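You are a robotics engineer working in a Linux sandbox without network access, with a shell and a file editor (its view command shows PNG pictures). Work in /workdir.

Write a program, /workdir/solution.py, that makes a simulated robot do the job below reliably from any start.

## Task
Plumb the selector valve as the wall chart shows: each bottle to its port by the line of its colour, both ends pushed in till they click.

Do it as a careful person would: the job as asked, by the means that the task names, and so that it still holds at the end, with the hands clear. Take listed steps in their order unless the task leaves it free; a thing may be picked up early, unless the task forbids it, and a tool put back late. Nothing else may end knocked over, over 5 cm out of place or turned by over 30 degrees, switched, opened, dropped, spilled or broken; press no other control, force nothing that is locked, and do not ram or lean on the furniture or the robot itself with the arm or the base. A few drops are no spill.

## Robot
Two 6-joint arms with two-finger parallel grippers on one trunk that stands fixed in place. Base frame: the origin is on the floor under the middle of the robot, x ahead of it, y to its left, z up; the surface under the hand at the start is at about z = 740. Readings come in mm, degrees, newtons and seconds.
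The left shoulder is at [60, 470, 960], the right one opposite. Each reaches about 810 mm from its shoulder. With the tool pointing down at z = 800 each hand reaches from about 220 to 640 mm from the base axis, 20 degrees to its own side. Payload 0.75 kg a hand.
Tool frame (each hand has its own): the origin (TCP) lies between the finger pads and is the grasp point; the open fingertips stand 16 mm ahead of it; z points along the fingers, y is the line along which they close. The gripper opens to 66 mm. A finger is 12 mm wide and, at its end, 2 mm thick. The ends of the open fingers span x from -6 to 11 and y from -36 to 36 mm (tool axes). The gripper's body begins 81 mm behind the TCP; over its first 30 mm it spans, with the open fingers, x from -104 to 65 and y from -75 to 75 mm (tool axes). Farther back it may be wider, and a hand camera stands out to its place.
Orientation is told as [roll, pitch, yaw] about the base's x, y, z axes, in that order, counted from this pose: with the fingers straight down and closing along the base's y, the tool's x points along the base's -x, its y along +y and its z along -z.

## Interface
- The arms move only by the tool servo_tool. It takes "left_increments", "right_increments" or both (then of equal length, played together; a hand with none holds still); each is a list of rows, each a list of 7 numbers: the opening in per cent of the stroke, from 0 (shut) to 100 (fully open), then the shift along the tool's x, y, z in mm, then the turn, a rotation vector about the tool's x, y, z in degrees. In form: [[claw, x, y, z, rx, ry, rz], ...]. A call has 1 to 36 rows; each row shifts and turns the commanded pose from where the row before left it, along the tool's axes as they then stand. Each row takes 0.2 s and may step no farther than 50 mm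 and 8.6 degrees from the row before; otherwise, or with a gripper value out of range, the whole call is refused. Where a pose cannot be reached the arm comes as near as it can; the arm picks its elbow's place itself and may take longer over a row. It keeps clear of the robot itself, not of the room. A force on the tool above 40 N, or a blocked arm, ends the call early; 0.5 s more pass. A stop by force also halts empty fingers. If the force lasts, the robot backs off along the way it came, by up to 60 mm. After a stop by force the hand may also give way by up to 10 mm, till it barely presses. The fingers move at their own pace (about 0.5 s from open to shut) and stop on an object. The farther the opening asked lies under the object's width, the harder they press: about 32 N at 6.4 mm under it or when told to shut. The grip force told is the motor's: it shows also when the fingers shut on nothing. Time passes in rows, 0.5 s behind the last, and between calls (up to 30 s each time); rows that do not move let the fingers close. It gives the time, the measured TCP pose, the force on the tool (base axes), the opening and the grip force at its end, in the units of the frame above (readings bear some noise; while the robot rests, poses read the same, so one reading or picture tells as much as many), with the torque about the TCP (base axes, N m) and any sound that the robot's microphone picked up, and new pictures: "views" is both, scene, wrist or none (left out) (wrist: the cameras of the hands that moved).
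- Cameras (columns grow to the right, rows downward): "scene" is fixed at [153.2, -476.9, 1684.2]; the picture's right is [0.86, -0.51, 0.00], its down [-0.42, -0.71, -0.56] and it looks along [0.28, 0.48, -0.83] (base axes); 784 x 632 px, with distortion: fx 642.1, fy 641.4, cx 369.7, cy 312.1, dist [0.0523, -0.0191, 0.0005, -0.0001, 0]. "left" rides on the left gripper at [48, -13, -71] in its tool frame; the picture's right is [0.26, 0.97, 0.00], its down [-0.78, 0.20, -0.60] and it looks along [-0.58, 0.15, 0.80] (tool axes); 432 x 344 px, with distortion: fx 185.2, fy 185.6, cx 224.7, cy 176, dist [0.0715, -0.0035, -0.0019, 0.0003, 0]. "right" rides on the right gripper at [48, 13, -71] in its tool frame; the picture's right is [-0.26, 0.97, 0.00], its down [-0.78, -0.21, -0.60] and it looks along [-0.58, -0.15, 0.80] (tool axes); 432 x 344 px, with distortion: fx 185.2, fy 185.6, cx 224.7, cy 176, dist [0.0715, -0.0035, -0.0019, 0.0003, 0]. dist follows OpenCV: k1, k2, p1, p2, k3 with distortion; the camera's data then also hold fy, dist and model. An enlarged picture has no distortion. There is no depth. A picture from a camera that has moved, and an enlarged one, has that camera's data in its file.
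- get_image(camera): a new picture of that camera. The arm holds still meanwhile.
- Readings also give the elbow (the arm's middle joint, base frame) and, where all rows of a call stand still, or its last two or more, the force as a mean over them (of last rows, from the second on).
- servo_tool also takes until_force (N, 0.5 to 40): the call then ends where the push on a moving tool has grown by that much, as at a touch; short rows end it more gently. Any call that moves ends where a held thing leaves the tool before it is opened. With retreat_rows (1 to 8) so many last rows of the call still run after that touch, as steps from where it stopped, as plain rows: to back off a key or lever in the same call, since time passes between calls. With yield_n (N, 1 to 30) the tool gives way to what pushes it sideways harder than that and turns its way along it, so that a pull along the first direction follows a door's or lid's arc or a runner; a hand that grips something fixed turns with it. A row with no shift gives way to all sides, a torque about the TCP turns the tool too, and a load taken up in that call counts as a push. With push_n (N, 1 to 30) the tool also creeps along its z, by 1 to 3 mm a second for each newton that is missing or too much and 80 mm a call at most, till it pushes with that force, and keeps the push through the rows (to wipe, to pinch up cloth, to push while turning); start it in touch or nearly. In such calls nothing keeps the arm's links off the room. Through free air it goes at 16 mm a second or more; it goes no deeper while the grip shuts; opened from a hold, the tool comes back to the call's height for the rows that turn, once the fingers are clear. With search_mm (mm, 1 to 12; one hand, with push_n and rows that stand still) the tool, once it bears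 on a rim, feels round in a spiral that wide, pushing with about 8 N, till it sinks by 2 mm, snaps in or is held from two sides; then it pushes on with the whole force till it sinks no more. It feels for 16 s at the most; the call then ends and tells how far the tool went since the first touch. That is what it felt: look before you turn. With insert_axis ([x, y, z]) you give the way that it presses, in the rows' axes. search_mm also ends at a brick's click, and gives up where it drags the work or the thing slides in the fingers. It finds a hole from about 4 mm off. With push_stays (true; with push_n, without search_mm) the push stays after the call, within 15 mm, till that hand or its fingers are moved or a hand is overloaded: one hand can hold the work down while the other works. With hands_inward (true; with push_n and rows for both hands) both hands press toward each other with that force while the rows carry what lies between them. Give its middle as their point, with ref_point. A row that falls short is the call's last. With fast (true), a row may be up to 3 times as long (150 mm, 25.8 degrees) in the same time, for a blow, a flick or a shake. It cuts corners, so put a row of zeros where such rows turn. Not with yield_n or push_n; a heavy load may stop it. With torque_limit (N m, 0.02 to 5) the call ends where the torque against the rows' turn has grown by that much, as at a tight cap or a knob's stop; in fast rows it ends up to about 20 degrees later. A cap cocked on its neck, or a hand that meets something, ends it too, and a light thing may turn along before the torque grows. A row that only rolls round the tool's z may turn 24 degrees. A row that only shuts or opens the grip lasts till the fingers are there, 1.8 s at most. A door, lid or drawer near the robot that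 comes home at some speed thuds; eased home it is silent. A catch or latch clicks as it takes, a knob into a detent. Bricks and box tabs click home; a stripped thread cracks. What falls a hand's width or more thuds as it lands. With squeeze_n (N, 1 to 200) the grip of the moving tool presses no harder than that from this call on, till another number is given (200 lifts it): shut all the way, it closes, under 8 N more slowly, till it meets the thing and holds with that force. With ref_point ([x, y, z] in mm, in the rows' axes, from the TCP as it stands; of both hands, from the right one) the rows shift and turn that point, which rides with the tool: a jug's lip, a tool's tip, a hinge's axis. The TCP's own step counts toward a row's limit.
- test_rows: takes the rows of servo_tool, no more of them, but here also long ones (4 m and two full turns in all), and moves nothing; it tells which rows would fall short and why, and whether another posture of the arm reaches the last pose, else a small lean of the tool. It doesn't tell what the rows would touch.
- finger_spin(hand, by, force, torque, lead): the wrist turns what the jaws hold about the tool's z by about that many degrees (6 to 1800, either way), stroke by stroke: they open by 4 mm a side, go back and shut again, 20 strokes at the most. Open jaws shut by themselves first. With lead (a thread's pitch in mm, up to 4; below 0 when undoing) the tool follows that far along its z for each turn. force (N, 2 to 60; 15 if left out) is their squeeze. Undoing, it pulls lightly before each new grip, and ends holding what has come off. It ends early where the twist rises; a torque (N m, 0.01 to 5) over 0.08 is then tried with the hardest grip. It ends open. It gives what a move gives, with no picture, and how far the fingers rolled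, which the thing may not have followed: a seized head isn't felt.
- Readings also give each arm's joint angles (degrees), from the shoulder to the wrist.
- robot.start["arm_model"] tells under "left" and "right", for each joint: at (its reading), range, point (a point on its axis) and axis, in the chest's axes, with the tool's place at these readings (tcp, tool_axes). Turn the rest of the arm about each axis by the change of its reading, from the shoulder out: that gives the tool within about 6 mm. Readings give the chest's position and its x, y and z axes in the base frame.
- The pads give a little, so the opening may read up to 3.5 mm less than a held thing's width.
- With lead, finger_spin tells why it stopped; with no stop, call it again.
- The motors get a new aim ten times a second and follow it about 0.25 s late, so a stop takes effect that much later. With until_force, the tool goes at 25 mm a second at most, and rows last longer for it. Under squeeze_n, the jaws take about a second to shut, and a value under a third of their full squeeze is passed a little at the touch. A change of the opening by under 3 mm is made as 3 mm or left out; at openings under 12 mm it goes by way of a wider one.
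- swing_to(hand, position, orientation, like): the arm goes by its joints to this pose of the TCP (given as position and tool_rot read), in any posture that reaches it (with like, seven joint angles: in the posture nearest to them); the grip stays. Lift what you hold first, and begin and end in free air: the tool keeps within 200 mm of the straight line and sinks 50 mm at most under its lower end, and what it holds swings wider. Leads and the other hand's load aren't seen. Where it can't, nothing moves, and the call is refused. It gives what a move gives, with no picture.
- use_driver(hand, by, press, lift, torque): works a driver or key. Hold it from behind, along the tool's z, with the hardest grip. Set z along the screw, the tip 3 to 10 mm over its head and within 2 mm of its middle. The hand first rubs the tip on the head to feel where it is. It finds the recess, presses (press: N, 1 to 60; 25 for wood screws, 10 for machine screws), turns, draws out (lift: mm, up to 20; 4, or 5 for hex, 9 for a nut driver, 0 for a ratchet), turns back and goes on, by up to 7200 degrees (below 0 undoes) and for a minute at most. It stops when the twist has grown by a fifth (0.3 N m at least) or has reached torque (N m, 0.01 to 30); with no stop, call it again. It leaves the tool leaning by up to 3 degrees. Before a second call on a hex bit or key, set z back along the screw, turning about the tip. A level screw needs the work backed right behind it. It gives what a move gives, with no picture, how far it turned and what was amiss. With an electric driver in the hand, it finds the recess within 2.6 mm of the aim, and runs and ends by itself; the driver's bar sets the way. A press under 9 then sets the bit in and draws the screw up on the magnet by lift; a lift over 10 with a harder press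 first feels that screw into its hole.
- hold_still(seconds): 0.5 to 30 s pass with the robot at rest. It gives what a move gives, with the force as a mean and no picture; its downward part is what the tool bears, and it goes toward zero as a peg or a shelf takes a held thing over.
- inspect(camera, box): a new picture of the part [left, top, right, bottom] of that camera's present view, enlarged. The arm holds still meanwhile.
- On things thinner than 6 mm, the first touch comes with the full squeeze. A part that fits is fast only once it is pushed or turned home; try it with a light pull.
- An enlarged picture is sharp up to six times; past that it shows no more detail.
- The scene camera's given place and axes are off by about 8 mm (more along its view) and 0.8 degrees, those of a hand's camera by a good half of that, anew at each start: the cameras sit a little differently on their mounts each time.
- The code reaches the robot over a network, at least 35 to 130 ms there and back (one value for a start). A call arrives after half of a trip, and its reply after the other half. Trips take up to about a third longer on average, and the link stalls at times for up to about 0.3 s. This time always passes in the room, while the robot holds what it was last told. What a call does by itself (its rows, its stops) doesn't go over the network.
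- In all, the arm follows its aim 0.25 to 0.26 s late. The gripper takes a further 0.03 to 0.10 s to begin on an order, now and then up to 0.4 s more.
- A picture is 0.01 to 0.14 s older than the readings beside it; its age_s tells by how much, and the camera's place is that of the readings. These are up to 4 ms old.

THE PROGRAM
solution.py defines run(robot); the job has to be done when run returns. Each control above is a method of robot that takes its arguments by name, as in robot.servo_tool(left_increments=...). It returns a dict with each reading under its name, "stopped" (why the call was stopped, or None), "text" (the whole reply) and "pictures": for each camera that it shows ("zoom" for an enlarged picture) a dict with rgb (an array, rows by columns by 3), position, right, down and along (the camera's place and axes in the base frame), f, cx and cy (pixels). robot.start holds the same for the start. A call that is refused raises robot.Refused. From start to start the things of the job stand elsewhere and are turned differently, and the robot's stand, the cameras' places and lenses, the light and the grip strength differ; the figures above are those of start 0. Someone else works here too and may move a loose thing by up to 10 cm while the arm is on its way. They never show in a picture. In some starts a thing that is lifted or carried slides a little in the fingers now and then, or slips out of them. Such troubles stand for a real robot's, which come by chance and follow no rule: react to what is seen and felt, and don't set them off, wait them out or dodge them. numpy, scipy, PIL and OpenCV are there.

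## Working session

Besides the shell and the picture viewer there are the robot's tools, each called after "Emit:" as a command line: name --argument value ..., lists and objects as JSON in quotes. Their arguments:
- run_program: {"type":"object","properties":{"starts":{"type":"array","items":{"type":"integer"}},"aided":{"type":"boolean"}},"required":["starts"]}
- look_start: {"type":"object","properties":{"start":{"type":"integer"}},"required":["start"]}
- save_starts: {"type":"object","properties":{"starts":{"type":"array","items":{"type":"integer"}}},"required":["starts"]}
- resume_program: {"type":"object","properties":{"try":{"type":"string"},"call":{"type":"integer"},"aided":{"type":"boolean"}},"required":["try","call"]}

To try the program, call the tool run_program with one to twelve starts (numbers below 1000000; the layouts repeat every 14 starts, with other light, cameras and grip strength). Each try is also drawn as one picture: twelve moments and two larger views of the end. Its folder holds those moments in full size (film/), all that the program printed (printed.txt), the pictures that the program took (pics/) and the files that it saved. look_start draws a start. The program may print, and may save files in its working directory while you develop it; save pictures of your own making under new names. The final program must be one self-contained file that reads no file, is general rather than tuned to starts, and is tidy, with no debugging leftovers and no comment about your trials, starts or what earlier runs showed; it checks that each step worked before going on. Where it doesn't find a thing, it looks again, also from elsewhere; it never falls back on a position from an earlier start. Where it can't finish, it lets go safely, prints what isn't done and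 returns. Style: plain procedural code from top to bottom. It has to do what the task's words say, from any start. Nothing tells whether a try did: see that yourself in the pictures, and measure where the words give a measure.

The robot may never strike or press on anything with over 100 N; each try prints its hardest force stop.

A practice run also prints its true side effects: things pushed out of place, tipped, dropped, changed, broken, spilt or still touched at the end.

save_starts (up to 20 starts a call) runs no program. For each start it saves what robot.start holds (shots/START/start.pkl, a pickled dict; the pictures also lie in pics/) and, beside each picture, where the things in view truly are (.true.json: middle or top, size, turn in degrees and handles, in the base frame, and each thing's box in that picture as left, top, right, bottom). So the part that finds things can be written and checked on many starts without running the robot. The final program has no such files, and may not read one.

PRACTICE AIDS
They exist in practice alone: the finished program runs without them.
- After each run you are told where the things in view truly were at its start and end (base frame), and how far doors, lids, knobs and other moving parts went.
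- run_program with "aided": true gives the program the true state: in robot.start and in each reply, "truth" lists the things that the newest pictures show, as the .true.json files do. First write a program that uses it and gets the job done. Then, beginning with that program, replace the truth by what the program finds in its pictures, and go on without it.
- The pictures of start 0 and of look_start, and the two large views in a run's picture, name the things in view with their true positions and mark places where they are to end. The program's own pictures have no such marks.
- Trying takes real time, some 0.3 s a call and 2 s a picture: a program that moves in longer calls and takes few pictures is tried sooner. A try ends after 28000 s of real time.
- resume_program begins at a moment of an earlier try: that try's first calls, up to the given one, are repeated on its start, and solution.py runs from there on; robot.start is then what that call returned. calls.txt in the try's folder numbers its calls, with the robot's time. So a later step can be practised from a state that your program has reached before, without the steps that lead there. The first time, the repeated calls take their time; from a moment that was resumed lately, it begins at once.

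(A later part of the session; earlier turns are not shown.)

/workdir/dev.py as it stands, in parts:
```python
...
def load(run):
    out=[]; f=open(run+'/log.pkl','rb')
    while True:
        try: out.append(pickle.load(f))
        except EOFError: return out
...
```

View /workdir/runs/051_start2007/film.png

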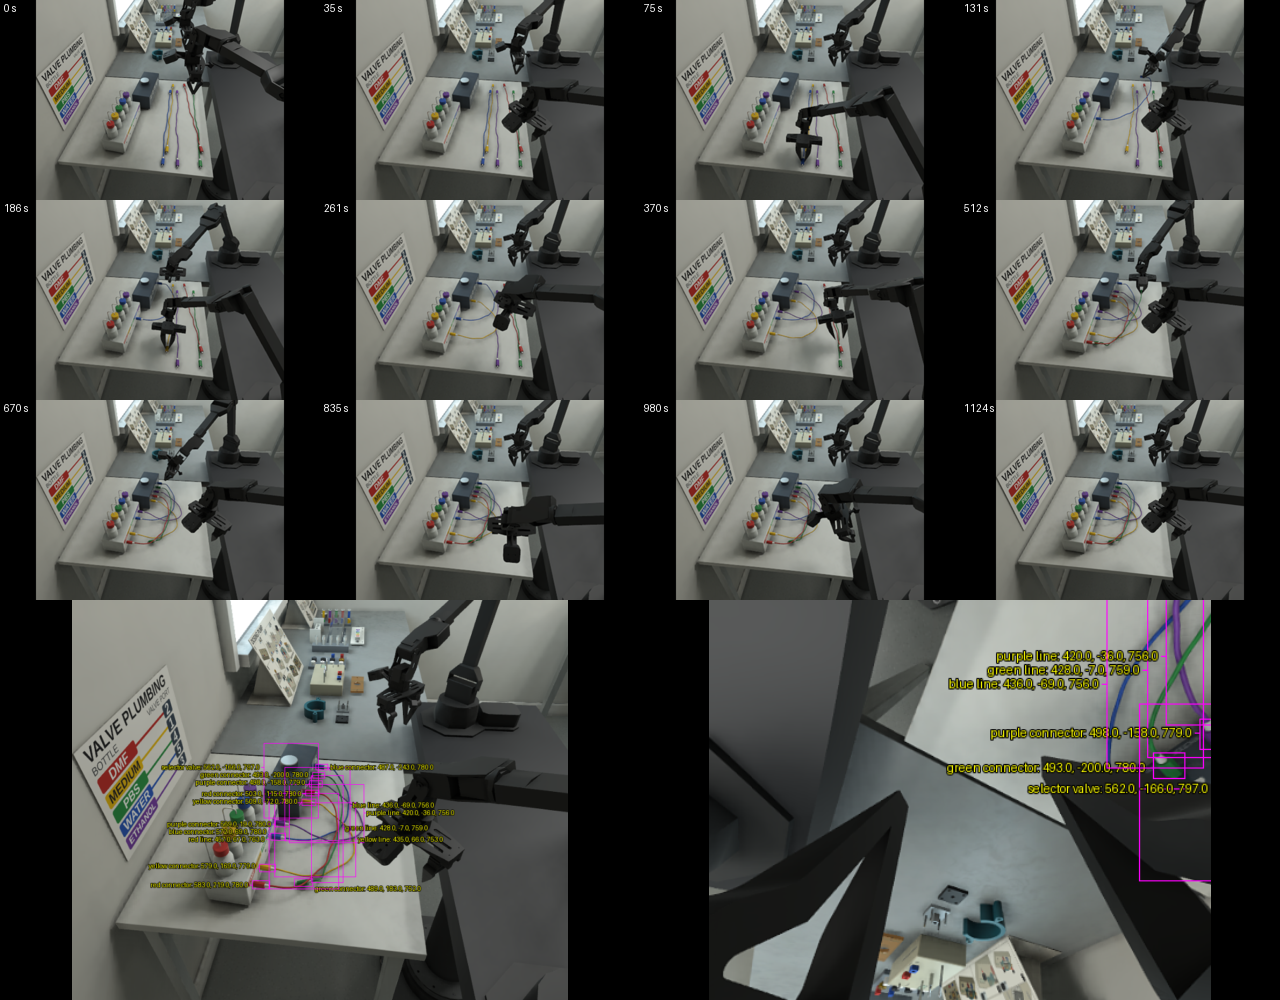

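```bash
cd /workdir/runs/051_start2007 && ls && cat printed.txt && ls pics | wc -l && ls film && sed -n 1,5p calls.txt && wc -l calls.txt
```

```text
calls.txt
film
film.png
pics
printed.txt
solution.py
the left hand finds no loose green plug
the left hand finds no loose green plug
the left hand finds no loose green plug
the left hand finds no loose green plug
the left hand finds no loose green plug
the left hand finds no loose green plug
the left hand finds no loose green plug
the left hand finds no loose green plug
the left hand finds no loose green plug
the left hand finds no loose green plug
the left hand finds no loose green plug
the left hand finds no loose green plug
the left hand finds no loose green plug
the left hand finds no loose green plug
the left hand finds no loose green plug
the left hand finds no loose green plug
not done: green at the station
726
00_0s.png
01_35s.png
02_75s.png
03_131s.png
04_186s.png
05_261s.png
06_370s.png
07_512s.png
08_670s.png
09_835s.png
10_980s.png
11_1124s.png
1 1.8 s swing_to
2 3.3 s swing_to
3 3.3 s get_image
4 3.6 s inspect
5 6.7 s servo_tool
807 calls.txt
```

```bash
cd /workdir/runs/051_start2007 && ls pics | grep png | tr '\n' ' ' | fold -w 200; echo; awk '$2>360 && $2<720' calls.txt | awk '{printf "%s:%s:%s ", $1,$2,substr($4,1,5)}' | fold -w 200
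```

```text
000_left.png 000_right.png 000_scene.png 003_scene.png 004_zoom.png 006_zoom.png 009_left.png 010_zoom.png 012_left.png 013_zoom.png 015_left.png 016_zoom.png 019_zoom.png 021_zoom.png 023_zoom.png 02
6_zoom.png 028_zoom.png 031_zoom.png 035_zoom.png 037_right.png 038_zoom.png 040_zoom.png 043_zoom.png 045_zoom.png 048_zoom.png 050_zoom.png 054_left.png 058_right.png 061_left.png 062_zoom.png 065_z
oom.png 067_zoom.png 069_zoom.png 073_right.png 074_zoom.png 077_right.png 078_zoom.png 081_zoom.png 083_zoom.png 088_zoom.png 091_zoom.png 092_zoom.png 095_zoom.png 096_zoom.png 099_zoom.png 100_zoom
.png 118_zoom.png 119_zoom.png 124_zoom.png 125_zoom.png 129_zoom.png 130_zoom.png 148_zoom.png 149_zoom.png 154_left.png 155_zoom.png 157_zoom.png 161_zoom.png 166_zoom.png 169_right.png 170_zoom.png
 173_zoom.png 175_zoom.png 178_zoom.png 181_zoom.png 182_zoom.png 185_zoom.png 186_zoom.png 189_zoom.png 190_zoom.png 206_zoom.png 207_zoom.png 211_zoom.png 212_zoom.png 216_zoom.png 217_zoom.png 233_
zoom.png 234_zoom.png 239_left.png 240_zoom.png 242_zoom.png 244_zoom.png 247_zoom.png 250_right.png 251_zoom.png 254_zoom.png 257_zoom.png 263_zoom.png 266_zoom.png 267_zoom.png 270_zoom.png 271_zoom
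.png 274_zoom.png 275_zoom.png 294_zoom.png 295_zoom.png 300_zoom.png 301_zoom.png 304_zoom.png 305_zoom.png 322_zoom.png 323_zoom.png 327_left.png 328_zoom.png 331_zoom.png 333_zoom.png 335_zoom.png 
338_right.png 339_zoom.png 341_zoom.png 343_zoom.png 347_zoom.png 351_zoom.png 352_zoom.png 354_zoom.png 355_zoom.png 358_zoom.png 359_zoom.png 374_zoom.png 375_zoom.png 377_zoom.png 378_zoom.png 382_
zoom.png 383_zoom.png 387_zoom.png 388_zoom.png 403_zoom.png 404_zoom.png 409_left.png 411_left.png 413_left.png 415_left.png 417_left.png 419_left.png 422_left.png 426_right.png 427_zoom.png 429_zoom
.png 431_zoom.png 433_zoom.png 443_right.png 444_zoom.png 446_zoom.png 448_zoom.png 454_zoom.png 458_left.png 460_left.png 462_left.png 464_left.png 465_zoom.png 467_left.png 468_zoom.png 470_left.png
 472_left.png 473_zoom.png 481_left.png 483_left.png 484_zoom.png 486_left.png 487_zoom.png 489_left.png 490_zoom.png 492_left.png 493_zoom.png 496_left.png 497_zoom.png 504_left.png 506_left.png 507_
zoom.png 509_left.png 510_zoom.png 512_left.png 513_zoom.png 516_left.png 517_zoom.png 521_zoom.png 523_zoom.png 524_zoom.png 527_zoom.png 528_zoom.png 545_zoom.png 546_zoom.png 550_left.png 552_left.
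png 553_zoom.png 555_left.png 556_zoom.png 558_left.png 560_left.png 561_zoom.png 563_left.png 564_zoom.png 566_left.png 567_zoom.png 572_left.png 574_left.png 575_zoom.png 577_left.png 578_zoom.png 5
80_left.png 582_left.png 583_zoom.png 585_left.png 586_zoom.png 588_left.png 589_zoom.png 593_left.png 596_left.png 597_zoom.png 599_left.png 600_zoom.png 602_left.png 604_left.png 605_zoom.png 607_le
ft.png 608_zoom.png 610_left.png 611_zoom.png 615_left.png 617_left.png 618_zoom.png 620_left.png 621_zoom.png 624_left.png 626_left.png 627_zoom.png 629_left.png 630_zoom.png 632_left.png 633_zoom.pn
g 637_zoom.png 638_zoom.png 639_zoom.png 640_zoom.png 641_zoom.png 645_zoom.png 646_zoom.png 647_zoom.png 648_zoom.png 649_zoom.png 650_zoom.png 654_left.png 656_left.png 657_zoom.png 660_left.png 661
_zoom.png 663_left.png 665_left.png 666_zoom.png 668_left.png 669_zoom.png 671_left.png 672_zoom.png 676_left.png 678_left.png 679_zoom.png 680_zoom.png 682_left.png 683_zoom.png 685_left.png 687_left
.png 688_zoom.png 691_left.png 692_zoom.png 694_left.png 695_zoom.png 699_left.png 701_left.png 702_zoom.png 704_left.png 705_zoom.png 707_left.png 709_left.png 710_zoom.png 712_left.png 713_zoom.png 
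715_left.png 716_zoom.png 720_left.png 723_left.png 724_zoom.png 725_zoom.png 727_left.png 728_zoom.png 730_left.png 732_left.png 733_zoom.png 735_left.png 736_zoom.png 738_left.png 739_zoom.png 743_z
oom.png 744_zoom.png 745_zoom.png 746_zoom.png 747_zoom.png 751_zoom.png 752_zoom.png 753_zoom.png 754_zoom.png 755_zoom.png 756_zoom.png 760_left.png 763_left.png 764_zoom.png 766_left.png 767_zoom.p
ng 769_left.png 771_left.png 772_zoom.png 774_left.png 775_zoom.png 777_left.png 778_zoom.png 782_left.png 784_left.png 785_zoom.png 786_zoom.png 788_left.png 789_zoom.png 791_left.png 793_left.png 79
4_zoom.png 796_left.png 797_zoom.png 800_left.png 801_zoom.png 805_left.png 807_left.png 808_zoom.png 809_zoom.png 811_left.png 812_zoom.png 814_left.png 816_left.png 817_zoom.png 819_left.png 820_zoo
m.png 822_left.png 823_zoom.png 827_left.png 829_left.png 830_zoom.png 832_left.png 833_zoom.png 835_left.png 838_left.png 839_zoom.png 841_left.png 842_zoom.png 844_left.png 845_zoom.png 849_zoom.png
 850_zoom.png 851_zoom.png 852_zoom.png 853_zoom.png 857_zoom.png 858_zoom.png 859_zoom.png 860_zoom.png 861_zoom.png 862_zoom.png 
288:362.4:servo 289:363.1:swing 290:365.5:servo 291:365.6:get_i 292:365.6:inspe 293:369.7:servo 294:369.7:inspe 295:371.8:servo 296:371.8:inspe 297:373.2:servo 298:373.3:inspe 299:375.1:servo 300:377.
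5:servo 301:377.6:get_i 302:377.6:inspe 303:381.5:servo 304:381.5:inspe 305:383.5:servo 306:383.6:inspe 307:385.0:servo 308:386.2:servo 309:387.3:servo 310:387.4:inspe 311:389.3:servo 312:391.4:servo 
313:391.5:inspe 314:391.8:inspe 315:397.4:servo 316:397.5:inspe 317:397.9:inspe 318:400.3:servo 319:402.3:servo 320:402.4:inspe 321:402.6:inspe 322:404.4:servo 323:405.8:servo 324:406.9:servo 325:408.
1:servo 326:409.2:servo 327:410.4:servo 328:411.6:servo 329:412.7:servo 330:413.9:servo 331:416.6:servo 332:418.2:servo 333:419.8:servo 334:421.7:servo 335:421.8:inspe 336:422.1:inspe 337:424.0:servo 
338:424.1:inspe 339:424.4:inspe 340:427.8:servo 341:428.6:swing 342:430.3:servo 343:430.4:inspe 344:430.6:inspe 345:433.1:servo 346:435.0:servo 347:435.1:inspe 348:435.4:inspe 349:437.1:servo 350:438.
3:servo 351:439.4:servo 352:440.6:servo 353:441.7:servo 354:442.9:servo 355:444.0:servo 356:445.2:servo 357:446.3:servo 358:447.5:servo 359:449.0:servo 360:450.6:servo 361:452.3:servo 362:453.9:servo 
363:453.9:inspe 364:454.2:inspe 365:457.3:servo 366:458.1:swing 367:460.4:servo 368:460.5:get_i 369:463.6:servo 370:463.7:get_i 371:468.1:servo 372:468.1:get_i 373:473.5:servo 374:473.6:get_i 375:478.
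0:servo 376:478.0:get_i 377:480.2:servo 378:480.2:get_i 379:484.6:servo 380:484.6:get_i 381:487.4:servo 382:488.2:swing 383:490.6:servo 384:490.6:get_i 385:490.7:inspe 386:497.4:servo 387:497.4:inspe 
388:499.3:servo 389:499.3:inspe 390:500.8:servo 391:500.9:inspe 392:502.8:servo 393:504.3:servo 394:512.5:servo 395:514.0:servo 396:515.6:servo 397:517.1:servo 398:518.7:servo 399:525.2:servo 400:525.
3:get_i 401:525.4:inspe 402:529.4:servo 403:529.4:inspe 404:531.5:servo 405:531.5:inspe 406:533.0:servo 407:534.1:servo 408:535.3:servo 409:536.5:servo 410:537.6:servo 411:537.6:inspe 412:539.5:servo 
413:541.9:servo 414:541.9:get_i 415:545.1:servo 416:545.2:get_i 417:549.5:servo 418:549.6:get_i 419:555.0:servo 420:555.0:get_i 421:555.1:inspe 422:559.9:servo 423:559.9:get_i 424:560.0:inspe 425:562.
4:servo 426:562.4:get_i 427:566.8:servo 428:566.9:get_i 429:566.9:inspe 430:570.1:servo 431:570.8:swing 432:572.2:servo 433:574.4:servo 434:576.5:servo 435:578.9:servo 436:578.9:get_i 437:582.1:servo 
438:582.1:get_i 439:582.2:inspe 440:587.0:servo 441:587.0:get_i 442:587.1:inspe 443:592.9:servo 444:592.9:get_i 445:593.0:inspe 446:598.8:servo 447:598.8:get_i 448:598.9:inspe 449:603.6:servo 450:603.
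7:get_i 451:603.8:inspe 452:606.9:servo 453:607.7:swing 454:609.0:servo 455:611.2:servo 456:613.5:servo 457:615.9:servo 458:615.9:get_i 459:619.1:servo 460:619.2:get_i 461:619.2:inspe 462:624.0:servo 
463:624.0:get_i 464:624.1:inspe 465:629.9:servo 466:629.9:get_i 467:630.0:inspe 468:635.8:servo 469:635.8:get_i 470:635.9:inspe 471:639.2:servo 472:640.0:swing 473:642.1:servo 474:642.2:inspe 475:646.
7:servo 476:646.8:inspe 477:647.0:inspe 478:649.5:servo 479:651.5:servo 480:651.5:inspe 481:651.9:inspe 482:653.4:servo 483:654.8:servo 484:655.9:servo 485:657.1:servo 486:658.2:servo 487:659.4:servo 
488:660.5:servo 489:661.7:servo 490:662.8:servo 491:664.0:servo 492:665.1:servo 493:666.6:servo 494:668.2:servo 495:669.8:servo 496:671.7:servo 497:671.8:inspe 498:672.0:inspe 499:675.1:servo 500:675.
9:swing 501:678.3:servo 502:678.3:get_i 503:681.5:servo 504:681.5:get_i 505:681.6:inspe 506:686.4:servo 507:686.4:get_i 508:686.5:inspe 509:692.2:servo 510:692.3:get_i 511:696.7:servo 512:696.7:get_i 
513:696.8:inspe 514:699.3:servo 515:699.4:get_i 516:699.5:inspe 517:704.2:servo 518:704.3:get_i 519:704.3:inspe 520:707.5:servo 521:708.3:swing 522:710.7:servo 523:710.7:get_i 524:713.9:servo 525:713.
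9:get_i 526:714.0:inspe 527:718.8:servo 528:718.8:get_i 529:718.9:inspe 
```

```bash
cd /workdir/runs/051_start2007 && python -c "
from PIL import Image
ims=[Image.open('film/'+n) for n in ['00_0s.png','06_370s.png','07_512s.png','08_670s.png']]
print(ims[0].size)
W=Image.new('RGB',(1400,1200))
for i,im in enumerate(ims):
    w,h=im.size
    c=im.crop((int(w*.22),int(h*.33),int(w*.8),int(h*.93))).resize((700,600),Image.LANCZOS)
    W.paste(c,(700*(i%2),600*(i//2)))
W.save('/workdir/view/m.png')
"
```

```text
(640, 400)
```

View /workdir/view/m.png

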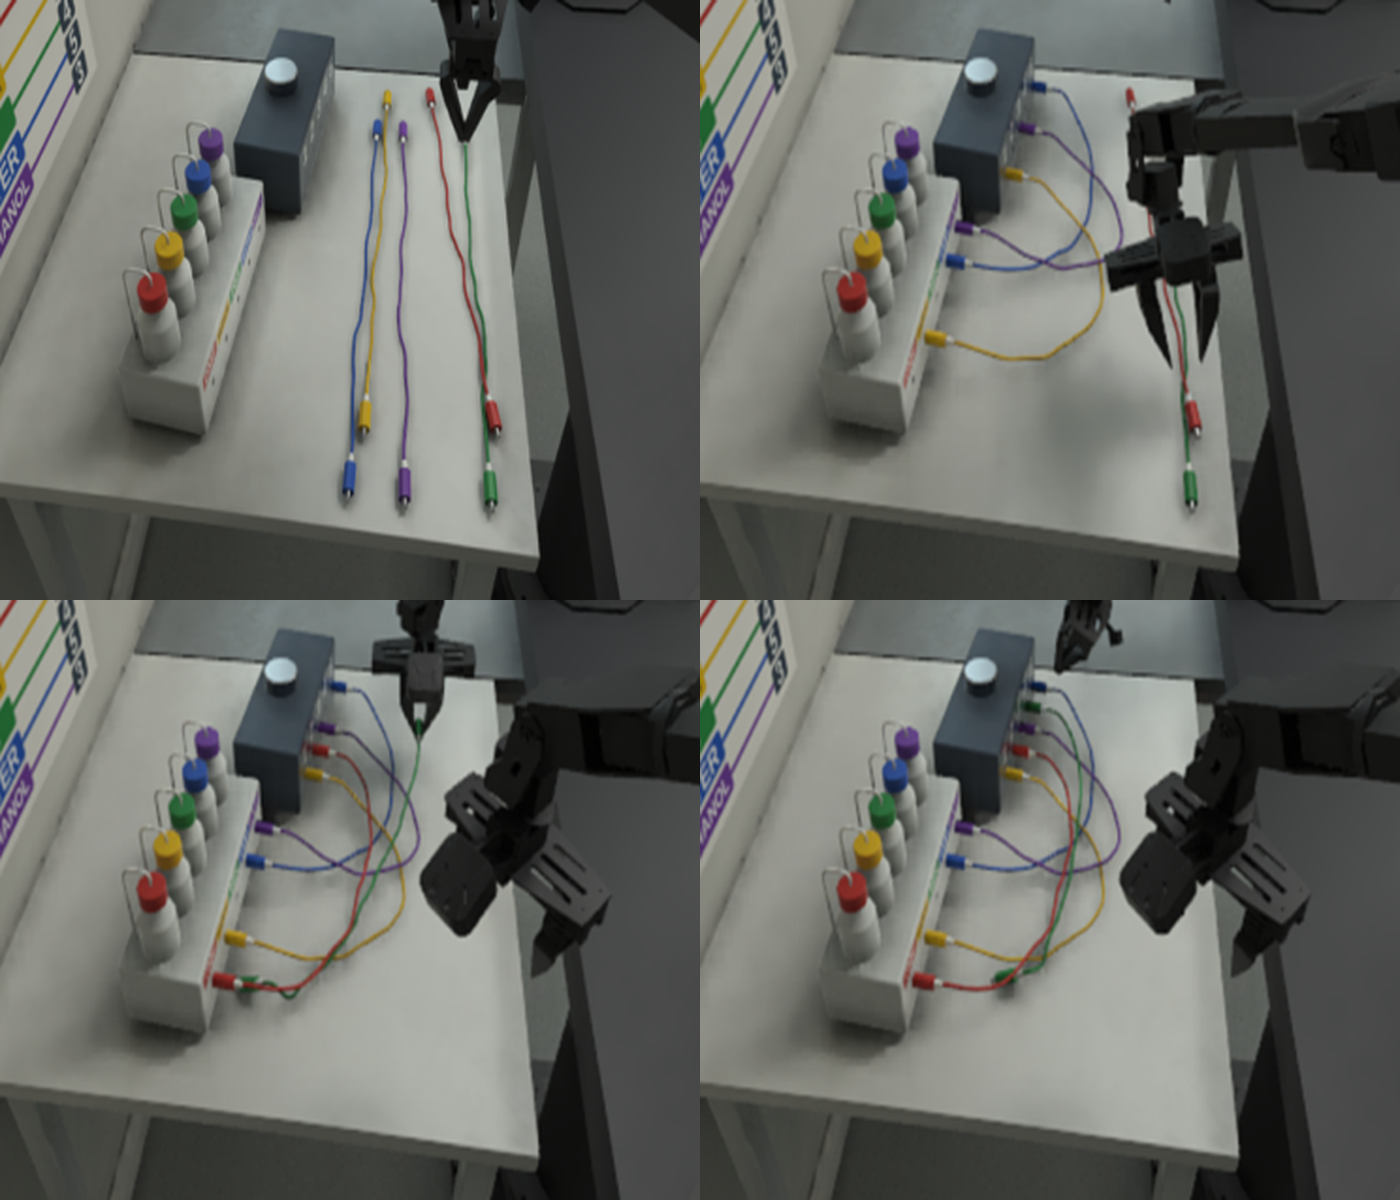

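```bash
cd /workdir/runs/051_start2007 && cat > /workdir/pm.py <<'E'
# usage: pm.py RUNDIR COLS WIDTH n...   montage of a run's pics -> view/m.png
import sys,glob
from PIL import Image,ImageDraw
d=glob.glob('/workdir/runs/'+sys.argv[1]+'*')[0]; cols=int(sys.argv[2]); w=int(sys.argv[3]); h=int(w*.8)
fs=[f for n in sys.argv[4:] for f in sorted(glob.glob(f'{d}/pics/{int(n):03d}_*.png'))]
W=Image.new('RGB',(cols*w,h*((len(fs)+cols-1)//cols)))
for i,f in enumerate(fs):
    im=Image.open(f).convert('RGB').resize((w,h),Image.LANCZOS); ImageDraw.Draw(im).text((4,4),f.split('/')[-1],fill=(255,255,0))
    W.paste(im,(w*(i%cols),h*(i//cols)))
W.save('/workdir/view/m.png')
E
python /workdir/pm.py 051_start2007 4 400 327 328 331 333 335 351 352 354 355 358 359 374
```

```text
(no output)
```

View /workdir/view/m.png

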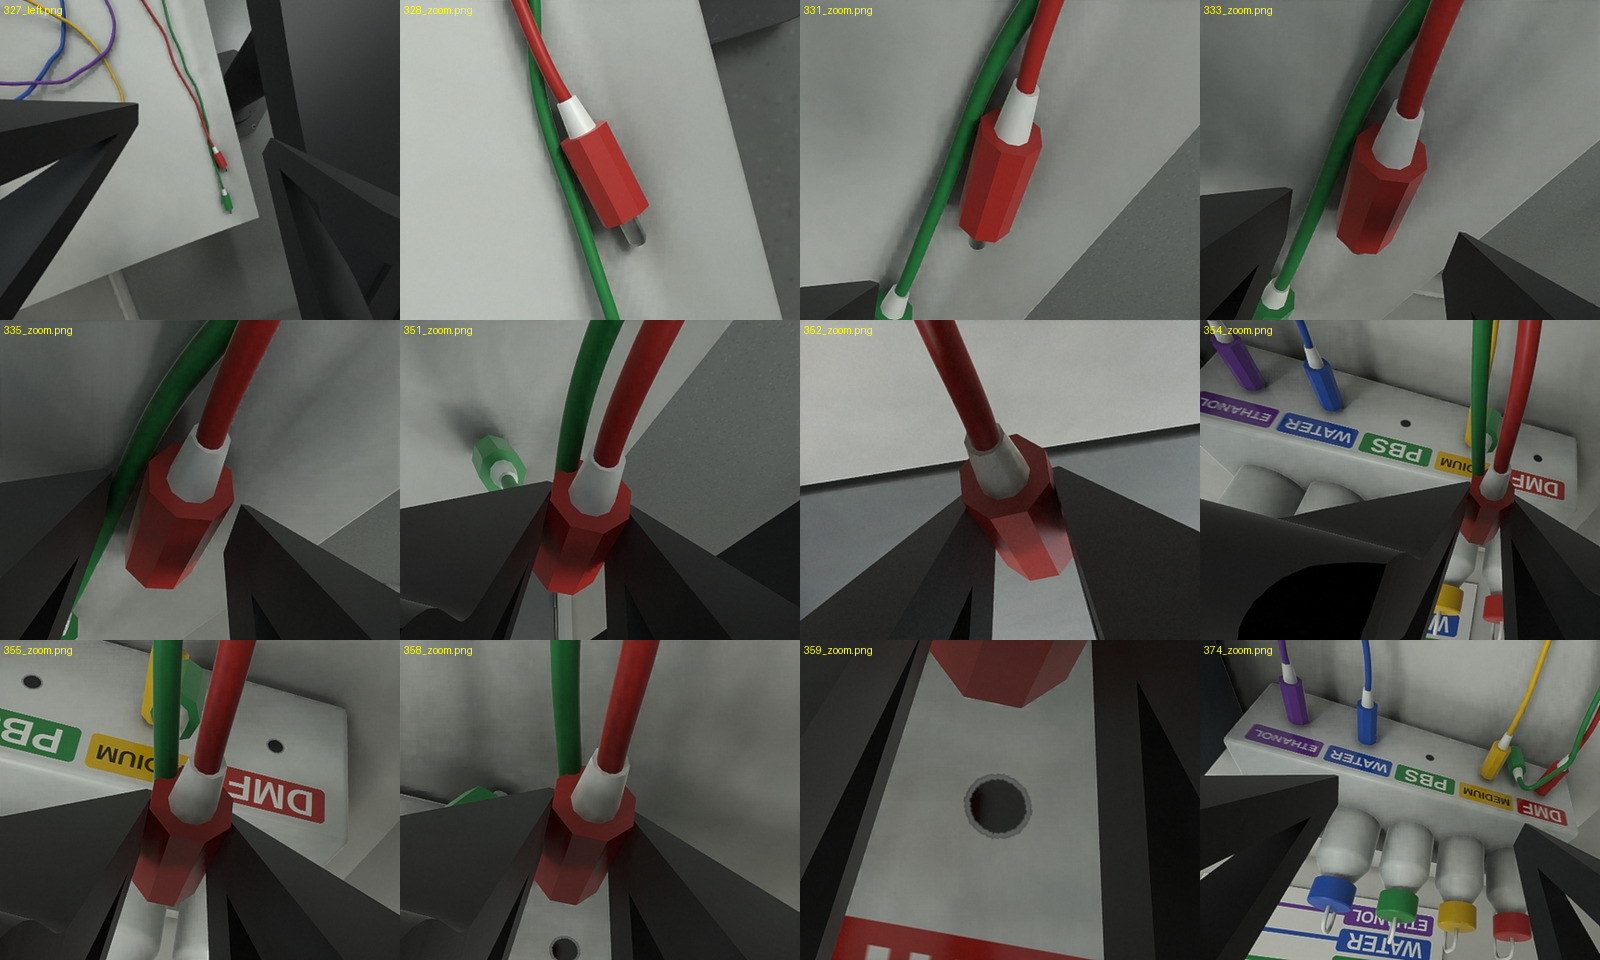

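```bash
cd /workdir && python pm.py 051_start2007 4 400 409 411 413 415 417 419 422 481 483 484 486 487 489 490 492 493; ls shots | wc -l; python - <<'E'
import json,glob,numpy as np
d=json.load(open(sorted(glob.glob('shots/201/pics/*scene*.true.json')+glob.glob('shots/201/*scene*.true.json'))[0]))
print(json.dumps(d)[:1500])
E
```

```text
114
{"time_s": 0.0, "things": [{"name": "green line", "centre": [273.0, 28.0, 743.0], "corners": [[270.0, 248.0, 747.0], [277.0, -192.0, 747.0], [277.0, -192.0, 747.0], [270.0, 248.0, 747.0]], "top_z": 747.0, "box": [514, 287, 531, 515]}, {"name": "green connector", "centre": [269.0, 269.0, 747.0], "size": [13.0, 13.0, 46.0], "yaw": -3.0, "tilt": 90, "foot_top_z": [740.0, 753.0], "box": [523, 515, 536, 549]}, {"name": "green connector", "centre": [277.0, -213.0, 747.0], "size": [13.0, 13.0, 46.0], "yaw": -10.0, "tilt": 90, "foot_top_z": [740.0, 753.0], "box": [512, 271, 520, 289]}, {"name": "red line", "centre": [298.0, -41.0, 743.0], "corners": [[265.0, 177.0, 747.0], [329.0, -259.0, 747.0], [329.0, -259.0, 747.0], [265.0, 177.0, 747.0]], "top_z": 747.0, "box": [487, 260, 531, 468]}, {"name": "red connector", "centre": [261.0, 197.0, 747.0], "size": [13.0, 13.0, 46.0], "yaw": 5.0, "tilt": 90, "foot_top_z": [740.0, 753.0], "box": [526, 467, 541, 499]}, {"name": "red connector", "centre": [332.0, -280.0, 747.0], "size": [13.0, 13.0, 46.0], "yaw": 7.0, "tilt": 90, "foot_top_z": [740.0, 753.0], "box": [482, 244, 491, 261]}, {"name": "purple line", "centre": [371.0, 36.0, 743.0], "corners": [[366.0, 256.0, 747.0], [377.0, -184.0, 747.0], [377.0, -184.0, 747.0], [366.0, 256.0, 747.0]], "top_z": 747.0, "box": [453, 285, 465, 510]}, {"name": "purple connector", "centre": [365.0, 277.0, 747.0], "size": [13.0, 13.0, 46.0], "yaw": -6.0, "tilt":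 90, "foot_top_z": [740.0, 753.0], "box": [451
```

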